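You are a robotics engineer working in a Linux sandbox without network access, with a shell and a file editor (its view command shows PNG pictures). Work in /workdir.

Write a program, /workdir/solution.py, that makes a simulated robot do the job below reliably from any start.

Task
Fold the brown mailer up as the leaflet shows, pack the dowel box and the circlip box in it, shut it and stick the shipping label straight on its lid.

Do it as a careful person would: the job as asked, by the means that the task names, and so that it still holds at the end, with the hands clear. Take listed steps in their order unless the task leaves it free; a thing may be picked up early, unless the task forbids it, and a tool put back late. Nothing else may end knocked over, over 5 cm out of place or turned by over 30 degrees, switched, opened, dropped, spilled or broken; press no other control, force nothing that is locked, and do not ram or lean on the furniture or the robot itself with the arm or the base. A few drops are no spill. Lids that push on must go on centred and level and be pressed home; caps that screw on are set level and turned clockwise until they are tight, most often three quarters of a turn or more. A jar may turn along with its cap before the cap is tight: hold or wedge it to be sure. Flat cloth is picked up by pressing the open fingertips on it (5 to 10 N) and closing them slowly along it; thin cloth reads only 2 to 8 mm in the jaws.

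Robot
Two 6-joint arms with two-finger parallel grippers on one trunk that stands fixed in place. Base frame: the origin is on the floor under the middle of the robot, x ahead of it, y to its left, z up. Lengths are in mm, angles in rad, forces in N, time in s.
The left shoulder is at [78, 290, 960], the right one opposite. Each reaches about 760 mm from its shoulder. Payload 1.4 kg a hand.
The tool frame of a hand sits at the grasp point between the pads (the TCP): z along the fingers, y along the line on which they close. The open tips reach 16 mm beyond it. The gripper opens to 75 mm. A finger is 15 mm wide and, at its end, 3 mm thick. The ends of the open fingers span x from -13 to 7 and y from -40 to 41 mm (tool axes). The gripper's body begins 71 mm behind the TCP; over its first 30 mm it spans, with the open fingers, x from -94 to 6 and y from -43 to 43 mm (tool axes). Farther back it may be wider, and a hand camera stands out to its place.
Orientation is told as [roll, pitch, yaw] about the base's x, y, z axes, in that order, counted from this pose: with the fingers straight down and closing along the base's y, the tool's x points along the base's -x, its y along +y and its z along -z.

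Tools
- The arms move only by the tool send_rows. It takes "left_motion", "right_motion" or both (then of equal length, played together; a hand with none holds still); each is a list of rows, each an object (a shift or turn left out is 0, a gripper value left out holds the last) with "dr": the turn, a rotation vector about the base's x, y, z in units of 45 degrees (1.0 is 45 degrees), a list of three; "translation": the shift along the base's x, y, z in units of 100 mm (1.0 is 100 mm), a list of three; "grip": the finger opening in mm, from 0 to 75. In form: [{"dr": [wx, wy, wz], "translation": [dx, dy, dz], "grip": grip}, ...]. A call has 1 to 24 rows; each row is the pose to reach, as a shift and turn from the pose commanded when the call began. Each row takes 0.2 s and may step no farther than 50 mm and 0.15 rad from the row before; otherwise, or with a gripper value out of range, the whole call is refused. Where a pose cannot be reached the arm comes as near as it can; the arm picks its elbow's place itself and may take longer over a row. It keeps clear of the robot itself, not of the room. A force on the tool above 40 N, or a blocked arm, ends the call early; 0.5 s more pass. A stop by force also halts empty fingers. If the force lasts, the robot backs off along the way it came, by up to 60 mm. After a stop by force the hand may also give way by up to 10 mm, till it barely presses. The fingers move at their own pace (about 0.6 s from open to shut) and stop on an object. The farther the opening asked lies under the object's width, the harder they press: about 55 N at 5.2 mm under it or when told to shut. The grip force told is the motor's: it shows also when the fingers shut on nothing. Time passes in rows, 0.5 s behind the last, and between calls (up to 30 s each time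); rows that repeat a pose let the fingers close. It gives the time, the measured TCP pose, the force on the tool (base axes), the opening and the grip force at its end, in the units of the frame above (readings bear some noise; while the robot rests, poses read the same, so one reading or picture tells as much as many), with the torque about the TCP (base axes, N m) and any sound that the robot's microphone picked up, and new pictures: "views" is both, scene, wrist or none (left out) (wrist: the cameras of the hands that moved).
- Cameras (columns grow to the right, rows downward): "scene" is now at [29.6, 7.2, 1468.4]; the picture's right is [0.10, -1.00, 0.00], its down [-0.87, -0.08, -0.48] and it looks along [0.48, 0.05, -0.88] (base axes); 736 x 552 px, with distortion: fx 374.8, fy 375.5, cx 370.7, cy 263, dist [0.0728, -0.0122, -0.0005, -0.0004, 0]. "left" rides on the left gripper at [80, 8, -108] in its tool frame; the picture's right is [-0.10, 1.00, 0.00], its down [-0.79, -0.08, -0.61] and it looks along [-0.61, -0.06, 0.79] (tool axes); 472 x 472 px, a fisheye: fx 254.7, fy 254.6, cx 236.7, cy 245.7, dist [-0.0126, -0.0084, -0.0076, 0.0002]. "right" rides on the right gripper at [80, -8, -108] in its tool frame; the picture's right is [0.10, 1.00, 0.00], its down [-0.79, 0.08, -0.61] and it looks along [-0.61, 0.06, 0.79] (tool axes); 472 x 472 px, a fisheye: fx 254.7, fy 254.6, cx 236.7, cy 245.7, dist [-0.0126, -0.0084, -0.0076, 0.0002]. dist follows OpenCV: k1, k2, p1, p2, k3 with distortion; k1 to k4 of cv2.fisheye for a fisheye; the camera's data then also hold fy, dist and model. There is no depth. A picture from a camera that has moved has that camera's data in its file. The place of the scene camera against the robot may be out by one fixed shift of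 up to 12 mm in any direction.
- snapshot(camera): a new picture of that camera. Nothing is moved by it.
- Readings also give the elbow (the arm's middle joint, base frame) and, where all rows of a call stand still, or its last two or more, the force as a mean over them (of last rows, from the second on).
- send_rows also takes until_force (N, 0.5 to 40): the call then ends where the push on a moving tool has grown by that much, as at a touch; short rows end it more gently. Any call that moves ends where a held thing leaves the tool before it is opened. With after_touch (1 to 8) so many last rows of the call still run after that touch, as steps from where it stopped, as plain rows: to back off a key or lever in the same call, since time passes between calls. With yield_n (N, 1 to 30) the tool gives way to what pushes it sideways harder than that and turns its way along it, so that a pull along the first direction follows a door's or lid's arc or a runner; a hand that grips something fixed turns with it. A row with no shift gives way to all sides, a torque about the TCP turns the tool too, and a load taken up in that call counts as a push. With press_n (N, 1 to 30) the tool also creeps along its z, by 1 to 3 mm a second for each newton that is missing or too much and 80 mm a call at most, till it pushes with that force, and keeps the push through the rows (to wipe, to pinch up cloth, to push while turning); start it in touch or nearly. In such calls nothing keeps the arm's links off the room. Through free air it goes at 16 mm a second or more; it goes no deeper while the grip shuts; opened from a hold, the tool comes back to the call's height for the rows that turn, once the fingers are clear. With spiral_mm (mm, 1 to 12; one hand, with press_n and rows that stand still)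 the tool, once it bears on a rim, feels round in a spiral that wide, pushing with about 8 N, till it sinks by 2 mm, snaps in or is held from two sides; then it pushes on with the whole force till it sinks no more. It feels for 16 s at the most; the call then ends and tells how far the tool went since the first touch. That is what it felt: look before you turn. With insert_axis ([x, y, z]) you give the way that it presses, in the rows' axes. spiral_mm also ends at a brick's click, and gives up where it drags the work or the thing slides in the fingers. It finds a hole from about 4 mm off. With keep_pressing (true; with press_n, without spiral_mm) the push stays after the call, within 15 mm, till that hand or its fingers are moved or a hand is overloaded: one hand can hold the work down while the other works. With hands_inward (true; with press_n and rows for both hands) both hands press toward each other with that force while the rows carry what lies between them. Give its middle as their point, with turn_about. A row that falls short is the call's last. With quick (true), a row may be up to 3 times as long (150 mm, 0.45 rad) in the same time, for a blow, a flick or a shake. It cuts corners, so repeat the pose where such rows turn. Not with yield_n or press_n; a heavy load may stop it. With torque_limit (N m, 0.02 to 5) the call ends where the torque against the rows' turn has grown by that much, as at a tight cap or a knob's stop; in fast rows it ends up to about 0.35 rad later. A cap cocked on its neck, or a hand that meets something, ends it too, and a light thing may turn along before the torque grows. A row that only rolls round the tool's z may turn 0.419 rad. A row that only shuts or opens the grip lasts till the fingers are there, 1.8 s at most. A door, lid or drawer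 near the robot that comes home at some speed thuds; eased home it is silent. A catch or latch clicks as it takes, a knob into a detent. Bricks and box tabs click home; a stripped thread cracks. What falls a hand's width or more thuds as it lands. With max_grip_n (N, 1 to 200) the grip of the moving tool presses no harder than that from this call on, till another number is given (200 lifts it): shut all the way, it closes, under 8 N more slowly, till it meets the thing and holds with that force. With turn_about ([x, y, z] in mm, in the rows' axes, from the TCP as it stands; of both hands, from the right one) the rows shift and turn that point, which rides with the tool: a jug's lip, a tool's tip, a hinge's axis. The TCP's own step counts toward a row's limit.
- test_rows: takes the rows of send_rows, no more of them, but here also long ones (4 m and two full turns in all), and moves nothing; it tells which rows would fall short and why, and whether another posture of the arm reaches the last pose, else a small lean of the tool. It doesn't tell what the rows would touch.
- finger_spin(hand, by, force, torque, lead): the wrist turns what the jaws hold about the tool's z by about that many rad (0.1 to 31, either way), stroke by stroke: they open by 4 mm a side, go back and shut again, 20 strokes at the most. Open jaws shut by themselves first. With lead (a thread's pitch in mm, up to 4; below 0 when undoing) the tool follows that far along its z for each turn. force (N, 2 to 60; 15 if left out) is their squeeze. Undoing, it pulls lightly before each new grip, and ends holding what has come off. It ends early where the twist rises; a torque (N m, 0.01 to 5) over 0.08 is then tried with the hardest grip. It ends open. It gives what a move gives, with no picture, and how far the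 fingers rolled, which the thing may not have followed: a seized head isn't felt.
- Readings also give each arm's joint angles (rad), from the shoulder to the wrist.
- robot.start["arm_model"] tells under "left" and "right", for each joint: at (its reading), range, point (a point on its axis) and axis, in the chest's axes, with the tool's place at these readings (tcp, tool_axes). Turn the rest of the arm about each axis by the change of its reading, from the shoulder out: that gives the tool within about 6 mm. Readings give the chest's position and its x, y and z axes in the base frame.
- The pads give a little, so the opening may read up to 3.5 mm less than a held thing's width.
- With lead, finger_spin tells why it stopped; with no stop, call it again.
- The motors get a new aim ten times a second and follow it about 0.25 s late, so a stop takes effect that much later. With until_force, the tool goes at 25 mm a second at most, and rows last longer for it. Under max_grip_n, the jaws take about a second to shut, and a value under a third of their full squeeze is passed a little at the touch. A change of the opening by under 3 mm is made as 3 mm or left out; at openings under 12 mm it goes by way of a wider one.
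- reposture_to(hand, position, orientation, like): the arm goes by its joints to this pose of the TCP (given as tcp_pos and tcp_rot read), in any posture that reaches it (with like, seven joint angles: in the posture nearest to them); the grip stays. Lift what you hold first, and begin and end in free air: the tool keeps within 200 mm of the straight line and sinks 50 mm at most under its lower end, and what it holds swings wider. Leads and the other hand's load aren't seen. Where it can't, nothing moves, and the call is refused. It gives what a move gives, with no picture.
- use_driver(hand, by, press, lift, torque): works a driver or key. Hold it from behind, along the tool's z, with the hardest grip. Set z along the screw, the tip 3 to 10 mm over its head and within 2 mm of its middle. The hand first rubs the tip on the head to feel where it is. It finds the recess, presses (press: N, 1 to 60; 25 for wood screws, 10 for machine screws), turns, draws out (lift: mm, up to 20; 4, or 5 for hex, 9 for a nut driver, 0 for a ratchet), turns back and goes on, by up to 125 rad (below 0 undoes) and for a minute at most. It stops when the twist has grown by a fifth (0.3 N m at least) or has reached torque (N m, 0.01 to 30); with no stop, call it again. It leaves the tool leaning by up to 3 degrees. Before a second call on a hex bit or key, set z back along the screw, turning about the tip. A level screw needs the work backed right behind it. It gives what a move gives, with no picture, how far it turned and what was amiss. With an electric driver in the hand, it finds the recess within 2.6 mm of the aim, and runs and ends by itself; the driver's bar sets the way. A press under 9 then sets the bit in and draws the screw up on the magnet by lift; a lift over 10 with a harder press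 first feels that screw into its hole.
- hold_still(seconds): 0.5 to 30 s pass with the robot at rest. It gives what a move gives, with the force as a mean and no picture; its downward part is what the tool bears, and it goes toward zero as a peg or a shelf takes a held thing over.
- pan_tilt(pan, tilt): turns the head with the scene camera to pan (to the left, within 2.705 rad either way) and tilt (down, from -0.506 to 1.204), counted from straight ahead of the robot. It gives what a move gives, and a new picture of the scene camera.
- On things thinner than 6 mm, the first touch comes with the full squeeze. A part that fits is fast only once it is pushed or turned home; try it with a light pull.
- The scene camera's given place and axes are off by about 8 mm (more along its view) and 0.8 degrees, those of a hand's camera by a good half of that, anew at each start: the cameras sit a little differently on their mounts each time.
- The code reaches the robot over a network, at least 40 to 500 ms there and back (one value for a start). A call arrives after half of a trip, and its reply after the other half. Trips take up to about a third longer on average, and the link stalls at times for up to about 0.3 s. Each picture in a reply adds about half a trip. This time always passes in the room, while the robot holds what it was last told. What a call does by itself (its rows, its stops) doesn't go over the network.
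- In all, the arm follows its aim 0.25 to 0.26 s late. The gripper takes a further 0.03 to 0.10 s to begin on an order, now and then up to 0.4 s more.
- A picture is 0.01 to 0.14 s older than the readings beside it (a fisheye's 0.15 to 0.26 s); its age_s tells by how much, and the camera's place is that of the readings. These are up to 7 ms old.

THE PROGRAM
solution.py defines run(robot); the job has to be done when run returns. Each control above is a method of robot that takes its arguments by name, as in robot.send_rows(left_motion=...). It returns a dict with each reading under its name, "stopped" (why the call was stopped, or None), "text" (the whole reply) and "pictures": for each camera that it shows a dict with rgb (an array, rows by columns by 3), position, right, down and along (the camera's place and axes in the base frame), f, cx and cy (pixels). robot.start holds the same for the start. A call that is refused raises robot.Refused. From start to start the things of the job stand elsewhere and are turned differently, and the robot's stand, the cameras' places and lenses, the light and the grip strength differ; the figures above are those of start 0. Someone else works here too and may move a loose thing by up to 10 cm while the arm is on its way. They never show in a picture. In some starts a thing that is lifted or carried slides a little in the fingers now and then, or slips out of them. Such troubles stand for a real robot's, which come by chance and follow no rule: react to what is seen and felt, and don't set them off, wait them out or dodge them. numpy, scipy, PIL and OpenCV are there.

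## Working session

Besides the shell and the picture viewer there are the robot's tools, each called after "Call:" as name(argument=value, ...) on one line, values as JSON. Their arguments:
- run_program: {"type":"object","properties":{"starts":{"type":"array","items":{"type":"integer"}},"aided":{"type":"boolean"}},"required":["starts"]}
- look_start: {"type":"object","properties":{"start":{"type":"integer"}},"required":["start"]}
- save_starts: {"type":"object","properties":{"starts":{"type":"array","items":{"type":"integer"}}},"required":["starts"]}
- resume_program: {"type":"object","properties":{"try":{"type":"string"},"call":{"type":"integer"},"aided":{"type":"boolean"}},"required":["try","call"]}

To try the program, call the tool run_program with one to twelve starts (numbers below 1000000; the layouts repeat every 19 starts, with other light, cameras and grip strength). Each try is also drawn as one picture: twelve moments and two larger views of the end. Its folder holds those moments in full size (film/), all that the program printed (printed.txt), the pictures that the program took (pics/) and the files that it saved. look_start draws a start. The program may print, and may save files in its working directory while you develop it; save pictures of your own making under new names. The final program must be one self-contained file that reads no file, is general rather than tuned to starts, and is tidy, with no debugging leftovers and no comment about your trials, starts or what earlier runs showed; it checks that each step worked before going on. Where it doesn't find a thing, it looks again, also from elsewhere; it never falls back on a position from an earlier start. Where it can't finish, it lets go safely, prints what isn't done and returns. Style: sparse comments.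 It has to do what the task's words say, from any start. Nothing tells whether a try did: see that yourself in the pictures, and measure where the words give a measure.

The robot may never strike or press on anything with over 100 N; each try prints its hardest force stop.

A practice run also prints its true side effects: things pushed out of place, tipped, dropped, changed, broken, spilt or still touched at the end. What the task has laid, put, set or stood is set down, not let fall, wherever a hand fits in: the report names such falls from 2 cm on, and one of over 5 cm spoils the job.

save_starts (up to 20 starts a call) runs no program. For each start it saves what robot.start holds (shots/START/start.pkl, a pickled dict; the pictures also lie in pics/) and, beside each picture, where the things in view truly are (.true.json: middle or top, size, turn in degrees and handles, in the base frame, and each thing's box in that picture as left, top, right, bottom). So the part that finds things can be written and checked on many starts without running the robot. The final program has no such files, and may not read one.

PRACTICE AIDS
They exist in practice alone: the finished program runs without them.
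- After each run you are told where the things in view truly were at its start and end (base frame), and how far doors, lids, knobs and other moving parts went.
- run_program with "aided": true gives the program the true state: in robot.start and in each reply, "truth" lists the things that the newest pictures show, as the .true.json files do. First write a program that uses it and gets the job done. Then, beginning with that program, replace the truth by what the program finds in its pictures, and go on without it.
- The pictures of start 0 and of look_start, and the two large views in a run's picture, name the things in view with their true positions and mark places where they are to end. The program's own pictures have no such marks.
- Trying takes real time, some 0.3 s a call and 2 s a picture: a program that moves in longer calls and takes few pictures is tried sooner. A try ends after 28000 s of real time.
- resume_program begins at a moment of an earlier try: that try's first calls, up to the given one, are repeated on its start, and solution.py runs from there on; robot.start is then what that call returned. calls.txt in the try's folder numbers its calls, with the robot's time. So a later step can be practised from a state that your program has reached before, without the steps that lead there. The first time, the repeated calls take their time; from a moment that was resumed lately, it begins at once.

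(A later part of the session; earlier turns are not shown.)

```bash
cd /workdir; ls; cat solution.py; wc -l dev/*.py
```

```text
dev
mont.py
pics
runs
shots
show.py
solution.py
start0
v
import sys; sys.path.insert(0,'/workdir/dev')
from steps import *
@wrap
def run(d):
    d.truth(None); unwall(d,'left'); d.truth(None); griplid(d,-1,82,52); d.truth(None); roll_in(d,1)
    h='right'; d.go(right=[d.W(h,(84.75,-8,22),so(0),CA)],grip=24,hold=3); d.rep('opened',h,CA)
   99 dev/arm.py
   20 dev/body.py
   65 dev/drv0.py
   48 dev/dry.py
   25 dev/eard.py
   12 dev/exp.py
   31 dev/flat.py
   38 dev/geo.py
   41 dev/kin.py
   12 dev/lay.py
   30 dev/mail.py
    9 dev/pl.py
   15 dev/seen.py
  165 dev/steps.py
  610 total
```

```bash
cd /workdir; cat dev/arm.py dev/steps.py
```

```text
from kin import *
import pickle,glob,os,re
np.set_printoptions(precision=1,suppress=True,linewidth=220)
KP=np.array([80,80,80,12,10,10.])
TIP=np.array([0,0,16.]); CA=np.array([7,0,16.])
OTHER={'left':'right','right':'left'}
def vec(*a): return np.array(a,float)
def sind(a): return np.sin(np.radians(a))
def cosd(a): return np.cos(np.radians(a))
class Arms:
    def __init__(s,robot):
        s.robot=robot; s.r=robot.start; s.cmd={h:readT(s.r,h) for h in SIDE}; s.log=[]; s.n=0; s.A={}; s.H={}
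        s.cal=pickle.load(open('/workdir/dev/cal0.pkl','rb')); s.F=np.eye(4)
        if s.r['time_s']>0: s.restore()
    def key(s,r): return np.r_[r['left_joint angles'],r['right_joint angles'],r['time_s']*.002]
    def restore(s):
        best=(9,)
        for f in sorted(glob.glob('/workdir/runs/*/cmd.pkl'))[::-1][:40]:
            for k,c,n,F,*H in pickle.load(open(f,'rb')):
                e=abs(k-s.key(s.r)).max()
                if e<best[0]-1e-4: best=(e,c,n,F,f,H)
        e,s.cmd,s.n,s.F,f,H=best; s.H=dict(H[0]) if H else {}; print('restored',e,s.n,f)
    def note(s,r):
        s.n+=1; s.r={**s.r,**r}; s.r['pictures']=r.get('pictures',{})
        s.log.append(dict(r=s.r,cmd=dict(s.cmd),n=s.n,F=s.F,H=dict(s.H)))
        for t in r.get('truth',[]):
            if 'now' in t: s.A[''.join(w[0] for w in t['name'].split()[2:]) if t['name'].count(' ')>2 else 'lid']=t['now']
        odd=[l for l in r['text'].split('\n') if not l.startswith(('time_s','left_','right_','chest','head','stops so far','left joints','right joints'))]
        if odd and odd!=[''] and 'tcp' in r['text']: print(s.n,'!!',' | '.join(odd)[:260])
    def save(s):
        pickle.dump([(s.key(l['r']),l['cmd'],l['n'],l['F'],l['H']) for l in s.log],open('cmd.pkl','wb'))
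        pickle.dump([l for l in s.log if l['r']['pictures']],open('log.pkl','wb'))
    def snap(s,c): s.note(s.robot.snapshot(camera=c)); return s.r['pictures'][c]
    def true(s,h,q):
        c=s.cal[h]; return T_(None,c['base'])@fk(h,q+c['off']+FLEX*grav(h,q))
    def now(s,h): return s.true(h,joints(s.r,h))
    def aim(s,h,T,F=None,at=TIP):
        c=s.cal[h]; q=ik(h,T_(None,-c['base'])@T)
        assert q is not None,('unreach',h,T[:3,3])
        dq=-c['off']-FLEX*grav(h,q)
        if F is not None:
            J=jac(h,q); e=J.T@np.r_[F,np.cross(T[:3,:3]@at,F)]/1000/KP; x=J@e
            k=max(1,abs(e).max()/.225)
            if k>1.08: print('clamp',h,round(k,2))
            dq=dq+e/k
        q=q+dq
        if min((q-LO).min(),(HI-q).min())<0 or q[2]<.4: print('LIMIT',h,T[:3,3].round(),np.degrees(q).round())
        if F is not None and type(s.robot).__name__=='Fake': return s.aim(h,T)
        return fk(h,q)
    def place(s,p,ori,at=TIP): return s.F@T_(rz(np.pi/2))@pose(rz(-np.pi/2)@np.array(p,float),*ori)@T_(None,-np.array(at,float))
    def W(s,h,p,ori,at=TIP,F=None):
        return s.aim(h,s.place(p,ori,at),None if F is None else s.F[:3,:3]@np.array(F,float),np.array(at,float))
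    def go(s,views='none',grip=None,step=40,hold=0,turn=.14,**k):
        paths={h:k.pop(h) for h in SIDE if h in k}
        paths={h:(v if isinstance(v,list) else [v]) for h,v in paths.items()}
        prev=dict(s.cmd); seq={h:[] for h in paths}; gs=[]
        M=len(next(iter(paths.values()))); grips=grip if isinstance(grip,list) else [grip]*M; g0=None
        for i in range(M):
            n=1
            for h in paths:
                A,B=prev[h],paths[h][i]
                n=max(n,int(np.ceil(max(np.linalg.norm(B[:3,3]-A[:3,3])/(step[i] if isinstance(step,list) else step),np.linalg.norm(logR(B[:3,:3]@A[:3,:3].T))/turn))))
            for h in paths:
                A,B=prev[h],paths[h][i]; w=logR(B[:3,:3]@A[:3,:3].T)
                seq[h]+=[T_(rv(w*j/n)@A[:3,:3],A[:3,3]+(B[:3,3]-A[:3,3])*j/n) for j in range(1,n+1)]; prev[h]=B
            g=grips[i]; gs+=[g if g is None or g0 is None else g0+(g-g0)*j/n for j in range(1,n+1)]; g0=g
        for h in seq: seq[h]+=[seq[h][-1]]*hold
        gs+=[gs[-1]]*hold
        for a in range(0,len(gs),24):
            arg={}
            for h in seq:
                C=s.cmd[h]
                arg[h+'_motion']=[dict(translation=((T[:3,3]-C[:3,3])/100).tolist(),dr=(logR(T[:3,:3]@C[:3,:3].T)/(np.pi/4)).tolist(),**({} if g is None else {'grip':float(g)})) for T,g in zip(seq[h][a:a+24],gs[a:a+24])]
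                s.cmd[h]=seq[h][a:a+24][-1]
            r=s.robot.send_rows(views=views if a+24>=len(gs) else 'none',**arg,**k)
            for h in seq:
                if 'now the measured' in r['text'] or h+' hand out of reach' in r['text']: s.cmd[h]=readT(r,h)
            s.note(r)
            if r['stopped']: break
        return s.r
    def route(s,h,T,z=900):
        A=s.cmd[h]; up=lambda X:T_(X[:3,:3],[X[0,3],X[1,3],max(X[2,3],z)])
        qa,qb=ik(h,up(A)),ik(h,up(T))
        mid=[up(fk(h,qa+(qb-qa)*t)) for t in np.linspace(0,1,max(2,int(abs(qb-qa).max()/.13)+2))]
        return mid+[T]
    def travel(s,h,T,z=900,**k): return s.go(**{h:s.route(h,T,z)},**k)
    def truth(s,cam='scene'):
        if cam: s.snap(cam)
        for t in s.r['truth']:
            if t['name']=='brown mailer':
                s.F=T_(rz(np.radians(t['yaw'])),[*t['centre'][:2],740])
                if s.log: s.log[-1]['F']=s.F
        return s.F
    def rep(s,tag,h=None,at=TIP):
        o=f'{s.n} {tag}'
        if h: o+=f" p{tf(inv(s.F)@s.now(h),at)} f{s.F[:3,:3].T@s.r[h+'_force']} g{s.r[h+'_finger_gap']}"
        for t in s.r.get('truth',[]):
            if t['name']=='brown mailer': o+=f" M{t['centre'][0]:.0f},{t['centre'][1]:.0f},{t['centre'][2]:.0f},{t['yaw']:.0f},{t['tilt']}"
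        print(o,' '.join(f'{k}={v:.0f}' for k,v in s.A.items() if abs(v)>1.5))
from arm import *
import time
V='none'
def drag(d,G,pts,f=6,gain=1.45):
    F0=d.F; c=np.mean([pts[h] for h in pts],0)
    a=logR(G[:3,:3]@F0[:3,:3].T)[2]*gain; p0=tf(F0,c); p1=p0+(tf(G,c)-p0)*gain; n=int(abs(a)/.1)+1
    at=lambda h,t:p0+(p1-p0)*t+rz(a*t)@(tf(F0,pts[h])-p0)
    P=lambda h,t,z,F=None:d.aim(h,pose(at(h,t)+[0,0,z],-50*SIDE[h],-20)@T_(None,-CA),F,CA)
    u=lambda h,t:(lambda v:v/(np.linalg.norm(v)+1e-9))(at(h,t+.01)-at(h,t))
    d.go(**{h:[P(h,0,40),P(h,0,10)] for h in pts},grip=0)
    d.go(**{h:[P(h,0,-2),P(h,0,0,vec(0,0,-f))]+[P(h,t,0,u(h,t)*f*.5+[0,0,-f]) for t in np.linspace(0,1,n+1)]+[P(h,1,0,vec(0,0,-1)),P(h,1,25)] for h in pts},step=[5,8]+[14]*(n+3)); d.rep('dragged')
    if type(d.robot).__name__=='Fake': d.robot.tr[0].update(centre=G[:3,3],yaw=np.degrees(np.arctan2(G[1,0],G[0,0])))
    d.truth(None)
def press(d,h,p,ori,f,at=CA):
    p=np.array(p,float)
    d.go(**{h:[d.W(h,p-[0,0,2],ori,at),d.W(h,p,ori,at,[0,0,-f*.55])]},step=[5,12],hold=1)
    J=jac(h,joints(d.r,h))[2]/1000
    if type(d.robot).__name__!='Fake': p=p+[0,0,(d.r[h+'_force'][2]-f*.55)*(J*J/KP).sum()*1000]
    d.H[h]=(p,ori,at,f); d.go(**{h:held(d,h)},step=15,hold=1); d.rep(f'hold {p[2]:.1f}',h,at)
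def held(d,h,F=(0,0,0)):
    p,ori,at,f=d.H[h]; return d.W(h,p,ori,at,vec(*F)-[0,0,f])
def hold(d,h,p,ori,f=20,g=0,z=830):
    d.go(**{h:d.route(h,d.W(h,vec(*p)+[0,0,12],ori,CA),z)},grip=g); press(d,h,p,ori,f)
def release(d,h,up=30):
    p,ori,at,f=d.H.pop(h); d.go(**{h:[d.W(h,p,ori,at),d.W(h,p+[0,0,up],ori,at)]},step=20)
def wrap(body):
    def run(robot):
        d=Arms(robot); t=time.time()
        try: body(d)
        finally: d.save(); print('real',round(time.time()-t))
    return run
def hook(d,h,E,U,N,yaw,s,a0,g=30,f=7,dn=8,p0=16,p1=-18,z=830):
    """E(a) edge point, U(a) outward, N(a) fold direction. Returns at, ori."""
    B=vec(-13,-g/2*s,13); ori=(yaw+7*s,p0,12*s); e=E(0); out=U(0)
    d.go(**{h:d.route(h,d.W(h,e+out*7+[0,0,12],ori,B),z)},grip=g)
    d.go(**{h:[d.W(h,e+out*7-[0,0,1],ori,B),d.W(h,e+out*7,ori,B,[0,0,-dn*.85])]},step=[5,7])
    F0=-out*f; P=[(e,F0*.5+[0,0,-dn]),(e,F0+[0,0,-dn]),(e,F0+[0,0,-dn*.85]),(e,F0+[0,0,-dn*.4])]+[(E(a0*t),-U(a0*t)*f+N(a0*t)*t) for t in(.1,.35,.65,1)]
    d.go(**{h:[d.W(h,p,ori,B,F) for p,F in P]},step=20,views=V); d.rep('pick',h,B)
    p,F=P[-1]; O=[(yaw+7*s-5*s*t,p0+(p1-p0)*t,(12+4*t)*s) for t in(.2,.4,.6,.8,1)]+[(yaw-4*s,p1,16*s),(yaw-9*s,p1,16*s)]
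    d.go(**{h:[d.W(h,p,o,B,F) for o in O]},step=20,views=V); d.rep('walk',h,B)
    return vec(7,-g/2*s,7),O[-1]
NF=lambda a:vec(0,sind(a),cosd(a)); UF=lambda a:vec(0,-cosd(a),sind(a))
NB=lambda a:vec(0,-sind(a),cosd(a)); UB=lambda a:vec(0,cosd(a),sind(a))
def pad(g,s=1): return vec(7,-g/2*s,16)
def tilt_floor(d):
    h='left'; X=-52; E=lambda a,r=168.5:vec(X,54,0)+UF(a)*r; g=30
    if 'right' not in d.H: hold(d,'right',(15,92,3),(88,-33,18),18)
    at,ori=hook(d,h,E,UF,NF,-90,1,6.5)
    for aa in((10,14,18,22,28,36),(44,52,60,70,80,92)):
        d.go(left=[d.W(h,E(a)-[0,0,np.clip((a-30)*.3,0,13)],(-99+9*t,-18-14*t,16-12*t),at,-UF(a)*np.interp(a,(10,25,50,80),(6,4,3,0))+NF(a)*2) for a in aa for t in [np.clip((a-28)/42,0,1)]],step=20,hold=1); d.rep('up',h,at)
        if d.A.get('bw',9)<5: return 1
    p=E(92)-[0,0,22]; ori=(-90,-32,0)
    d.go(left=[d.W(h,p,ori,pad(g)) for g in(30,15,3)],grip=[30,15,0],hold=3); d.rep('grip',h,CA)
def lower_floor(d):
    h='left'; X=-52; ori=(-90,-32,0)
    release(d,'right',25); d.go(right=[d.W('right',(170,110,130),(80,-25,0),CA),d.W('right',(270,20,150),(70,-20,0),CA)])
    G=lambda a:vec(X,54,1.5)+UF(a)*108+[0,0,41]
    for aa in((80,70,60,50),(40,30,20,10,3,0)):
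        d.go(left=[d.W(h,G(a),ori,CA,[0,0,-np.interp(a,(0,30,70,90),(3,3,5,2))]) for a in aa],step=12,hold=1); d.rep('down',h,CA)
def flat_front(d):
    h='left'; X=-52; d.truth(None); at=pad(30)
    hold(d,'right',(62,32,3),(85,-33,12),20,z=860)
    d.go(left=[d.W(h,vec(X,-55.5,44),(-90,-30,0),pad(g)) for g in(3,16,30)],grip=[3,16,30],hold=1)
    P=lambda a,r=42:vec(X,-54,1.5)+UF(a)*r-NF(a)*2; O=lambda a:(-90,-30,np.clip((a-90)*.5,0,15))
    d.go(left=[d.W(h,P(a),O(a),at,NF(a)*n) for a,n in((90,3),(105,4.5),(120,5.5),(135,6.5))],step=15,hold=1); d.rep('over',h,at)
    d.go(left=[d.W(h,P(a),O(a),at,F) for a,F in((145,(0,4.5,-9)),(152,(0,4.5,-15)))],step=8,hold=2); d.rep('over',h,at)
    d.note(d.robot.hold_still(seconds=6)); d.rep('dwell',h,at)
    d.go(left=[d.W(h,P(a),O(a),at,NF(a)*f) for a,f in((135,4),(115,2),(95,0))],step=25); d.rep('front')
    d.truth(None); p=vec(X,-57,42); o=(-90,-30,4)
    d.go(left=[d.W(h,p,o,pad(g)) for g in(30,15,3)],grip=[30,15,0],hold=3)
    d.H[h]=(p,o,CA,10); d.go(left=held(d,h),step=8); d.rep('L holds',h,CA)
    release(d,'right')
def flat_back(d):
    h='right'; d.truth(None); X=76; r=86
    def G(a,b): return vec(X,54,1.5)+UB(a)*61+UB(b)*r
    def O(b,p=-50):
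        R=rx(np.radians(b-90))@rz(np.pi)@ry(np.radians(p)); y,p,r=np.degrees(Rot.from_matrix(rz(-np.pi/2)@R).as_euler('ZYX')); return y,p,r
    Z=vec(0,0,0); out=lambda b:vec(1,0,0)*sind(50)+UB(b)*cosd(50)
    d.go(right=[d.W(h,(150,20,90),(85,-33,0),CA),d.W(h,G(37,37)+out(42)*70+[25,0,0],O(42),Z),d.W(h,G(37,37),O(42),Z)],grip=[0,70,70],hold=1,views='wrist'); d.rep('at lid',h,Z)
    d.go(right=[d.W(h,G(42,42),O(42),Z)]*2,grip=[30,0],hold=4); d.rep('gripped',h,Z)
    for aa in(((55,55,-3,-1.5),(70,70,-3,-3),(85,85,-2.5,-5),(97,97,-1.5,-7)),((110,98,-3.5,-13),(125,96,-1,-16)),((138,94,1,-16),),((149,92,2,-20),)):
        d.go(right=[d.W(h,G(a,b),O(b),Z,[0,y,z]) for a,b,y,z in aa],step=12,hold=1); d.rep(f'back {G(*aa[-1][:2])}',h,Z)
    d.note(d.robot.hold_still(seconds=6)); d.rep('dwell',h,Z)
    d.go(right=[d.W(h,G(a,b),O(b),Z,[0,0,-f]) for a,b,f in((140,90,10),(120,80,6),(100,68,3),(88,60,2))],step=12,hold=1); d.rep('returned',h,Z)
    d.go(right=[d.W(h,G(88,60),O(60),Z)]*2+[d.W(h,G(88,60)+out(60)*70+[25,0,0],O(60),Z)],grip=[20,60,60],step=25,views='scene'); d.rep('free')
TC=vec(-3,0,15)
def eo(s,t,u,v,z,dl,p,lean): return vec(s*u,-t*v,z),(s*(90-t*dl),p,-s*t*lean)
def ear(d,s,t,dwell=3):
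    h='right' if s>0 else 'left'
    def W(w,e=None,f=0): return d.W(h,*eo(s,t,*w),TC,None if e is None else vec(-s*sind(e),-t*cosd(e),0)*f)
    if t<0: A=[W((175,-25,70,0,-30,10)),W((165,-70,24,0,-30,8)),W((145,-86,20,0,-30,5)),W((124,-84,18,0,-30,3))]; B=[W((124,-55,16,0,-30,0),20,1),W((122,-35,14,0,-30,0),50,1)]
    else: A=[W((155,-60,95,0,-33,25)),W((140,-78,58,0,-33,25)),W((128,-86,32,0,-33,25))]; B=[W((126,-68,32,0,-33,20),5,1),W((123,-53,25,0,-35,5),25,1),W((120,-36,15,0,-33,-3),50,1)]
    d.go(**{h:A},grip=0,step=30); d.rep('before',h,TC)
    d.go(**{h:B},step=14); d.rep('ear 50',h,TC)
    d.go(**{h:[W((112,-22,13,-10,-30,0),75,1),W((92,-19,12,-20,-33,12),100,1)]},step=14); d.rep('ear 100',h,TC)
    d.go(**{h:[W((76,-19,12,-25,-33,22),120,1),W((64,-25,12,-25,-33,22),135,1.5),W((57,-30,12,-25,-33,22),145,1.5)]},step=14,hold=1); d.rep('ear end',h,TC)
    d.note(d.robot.hold_still(seconds=dwell)); d.rep('dwell',h,TC)
    d.go(**{h:[W((72,-19,13,-22,-33,20)),W((95,-16,13,-20,-33,15)),W((125,-10,16,-10,-33,10)),W((135,-10,80,0,-30,10))]},step=25); d.rep('left')
def carry(d,h,x,y,a):
    p,o,at,f=d.H[h]; F0=d.F; F1=T_(rz(np.radians(a)),[x,y,740]); w=logR(F1[:3,:3]@F0[:3,:3].T); P=[]
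    for t in np.linspace(0,1,6):
        d.F=T_(rv(w*t)@F0[:3,:3],F0[:3,3]+(F1[:3,3]-F0[:3,3])*t); P.append(d.W(h,p,o,at,[0,0,-1.5]))
    d.go(**{h:P+[held(d,h)]},step=12,hold=1); d.rep('carried',h,at)
    if type(d.robot).__name__=='Fake': d.robot.tr[0].update(centre=F1[:3,3],yaw=a)
def gripwall(d,s,X,pit=-30,f=10):
    h='right' if s>0 else 'left'; p=vec(X*s,-58,42); o=(90*s,pit,-4*s)
    d.go(**{h:[d.W(h,p+[0,0,45],o,CA),d.W(h,p,o,CA)]},grip=30,step=25); d.go(**{h:[d.W(h,p,o,CA)]},grip=0,hold=3)
    d.H[h]=(p,o,CA,f); d.go(**{h:held(d,h)},step=8); d.rep('wall held',h,CA)
def unstraddle(d,h):
    p,o,at,f=d.H.pop(h); d.go(**{h:[d.W(h,p,o,at),d.W(h,p+[0,0,12],o,at),d.W(h,p+[0,0,85],o,at)]},grip=[58,40,40],step=22)
def unwall(d,h):
    p,o,at,f=d.H.pop(h); d.go(**{h:[d.W(h,p,o,at)]*2+[d.W(h,p+[0,0,40],o,at)]},grip=[10,24,24],step=20)
def straddle(d,s,X=35,pit=-33):
    h='right' if s>0 else 'left'; o=(90*s,pit,0)
    d.go(**{h:[d.W(h,(X*s,0,85),o,CA),d.W(h,(X*s,0,40),o,CA),d.W(h,(X*s,0,14),o,CA)]},grip=[40,50,58],step=25); press(d,h,(X*s,0,3),o,20)
def eul(R): return tuple(np.degrees(Rot.from_matrix(R).as_euler('ZYX')))
def so(roll,pit=-20): return eul(rx(np.radians(roll))@ry(np.radians(pit)))
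def raise_side(d,s):
    h='right' if s>0 else 'left'; o=OTHER[h]; g=36; Y=8
    U=lambda a:vec(s*cosd(a),0,sind(a)); N=lambda a:vec(-s*sind(a),0,cosd(a)); E=lambda a,r=127.5:vec(88*s,Y,0)+U(a)*r
    d.go(**{o:held(d,o,(2*s,0,0))})
    hook(d,h,E,U,N,0,s,8.5,g=g,f=6,z=850); at=pad(g,s)
    P=lambda X,z,r,f:d.W(h,(X*s,-10,z),so(r*s),at,(-f*s,0,f*.2))
    d.go(**{h:[P(209,13,22,5),P(205,17,30,4),P(198,22,35,3),P(188,27,35,3),P(178,30,35,3)]},step=10,hold=1); d.rep('curl',h,at)
    G=lambda a,b,F=None:d.W(h,vec(88*s,-10,1.5)+U(a)*61.5+U((a+b)/2)*6.5+U(b)*30,so((90-b)*s),CA,F)
    d.go(**{h:[G(8,55)]},grip=0,step=6,hold=3); d.rep('grip',h,CA)
    for aa in(((20,58),(35,64),(50,72)),((65,80),(80,88),(92,96))):
        d.go(**{h:[G(a,b,N(a)*3.5) for a,b in aa]},step=12,hold=1); d.rep('up',h,CA)
    d.go(**{o:held(d,o)})
def roll_in(d,s):
    h='right' if s>0 else 'left'; o=OTHER[h]
    U=lambda a:vec(s*cosd(a),0,sind(a)); N=lambda a:vec(-s*sind(a),0,cosd(a))
    G=lambda a,b,F=None,r=30:d.W(h,vec(88*s,-10,1.5)+U(a)*61.5+U((a+b)/2)*6.5+U(b)*r,so((90-b)*s),CA,F)
    d.go(**{h:[G(75,85),G(58,72)]},step=14); d.go(**{h:[G(58,72),G(58,72),G(58,72,r=80)]},grip=[10,30,30],step=20); d.rep('let go',h,CA)
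    def I(X,z,r,g,F=None): return d.W(h,(X*s,-10,z),so(r*s),pad(g,-s),F)
    d.go(**{h:[I(185,128,25,62),I(182,80,25,62)]},grip=62,step=25); d.rep('behind',h,pad(62,-s))
    d.go(**{h:[I(X,z,25,62,N(b)*f) for X,z,b,f in((155,88,70,.5),(125,99,85,1),(95,104,105,1.5),(66,98,130,2.5))]},step=14,hold=1); d.rep('over',h,pad(62,-s))
    d.go(**{h:[I(50,84,20,60,N(155)*3),I(42,66,12,54,N(175)*3)]},grip=[60,54],step=8,hold=1); d.rep('flat',h,pad(54,-s))
    for pp in(((15,6),(30,2),(45,0)),((60,0),(75,0))):
        X=[80-43*cosd(p) for p,r in pp]
        d.go(**{h:[I(x,63-43*sind(p),r,91-x,(0,0,-2*cosd(p))) for x,(p,r) in zip(X,pp)]},grip=[91-x for x in X],step=7,hold=1); d.rep('down',h,CA)
    d.go(**{h:[d.W(h,(84.75*s,-10,17),so(0),CA)]},grip=0,step=4,hold=4); d.rep('squeezed',h,CA); d.snap('scene')

def gripears(d,s):
    h='right' if s>0 else 'left'; o=so(0,-20); P=lambda X,z:d.W(h,(X*s,-10,z),o,CA)
    d.go(**{h:[P(110,100),P(92,75),P(92,28)]},grip=50,step=25); d.rep('over ears',h,CA)
    d.go(**{h:[P(86,28)]},grip=0,hold=5,max_grip_n=4); d.rep('light',h,CA)
    d.go(**{h:[P(85,12)]},step=3,hold=1); d.rep('slid',h,CA)
    d.go(**{h:[P(85,12)]},grip=0,hold=3,max_grip_n=200); d.rep('firm',h,CA)
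    p=tf(inv(d.F)@d.now(h),CA); d.H[h]=(vec(85*s,-10,p[2] if type(d.robot).__name__!='Fake' else 12),o,CA,15); d.go(**{h:held(d,h)},step=6,hold=1); d.rep('ears held',h,CA)
def upright(d,s,a0=76):
    h='right' if s>0 else 'left'
    def G(a,X=87,up=0): return d.W(h,vec(X*s,54,1.5+up)+rx(np.radians(a-90))@vec(0,-42,20),so(0,-28-(a-92)),CA)
    d.go(**{h:[G(a0,100,75),G(a0,90,50),G(a0,90)]},grip=40,step=25)
    d.go(**{h:[G(a0)]},grip=0,hold=3); d.rep('ear gripped',h,CA)
    d.go(**{h:[G(85,85),G(94,84)]},step=3,hold=2); d.rep('upright',h,CA)
    d.go(**{h:[G(94,84),G(94,84),G(94,86,70)]},grip=[10,30,30],step=20); d.rep('let go',h,CA)
def LG(s,a,b,X=76,r=86): return vec(X*s,54,1.5)+UB(a)*61+UB(b)*r
def LOR(s,b,p=-50): return eul(rz(-np.pi/2)@rx(np.radians(b-90))@rz(np.pi if s>0 else 0)@ry(np.radians(p)))
def griplid(d,s,a0,b0,a1=91,b1=62,f=6,p=-55):
    h='right' if s>0 else 'left'; Z=vec(0,0,0); out=vec(s,0,0)*sind(-p)+UB(b0)*cosd(p)
    d.go(**{h:[d.W(h,(170*s,20,120),(90*s,-33,0),CA),d.W(h,LG(s,a0,b0)+out*45+[45*s,0,0],LOR(s,b0,p),Z),d.W(h,LG(s,a0,b0),LOR(s,b0,p),Z)]},grip=[30,60,60],hold=1); d.rep('at lid',h,Z)
    d.go(**{h:[d.W(h,LG(s,a0,b0),LOR(s,b0,p),Z)]*2},grip=[30,0],hold=3); d.rep('gripped',h,Z)
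    at=tf(inv(inv(d.F)@d.place(LG(s,a1,b1),LOR(s,b1,p),Z)),LG(s,a1,b1,r=0))
    d.H[h]=(LG(s,a1,b1,r=0),LOR(s,b1,p),at,f); d.go(**{h:held(d,h,(0,-1.5,0))},step=6,hold=2); d.rep('lid held',h,at)
```

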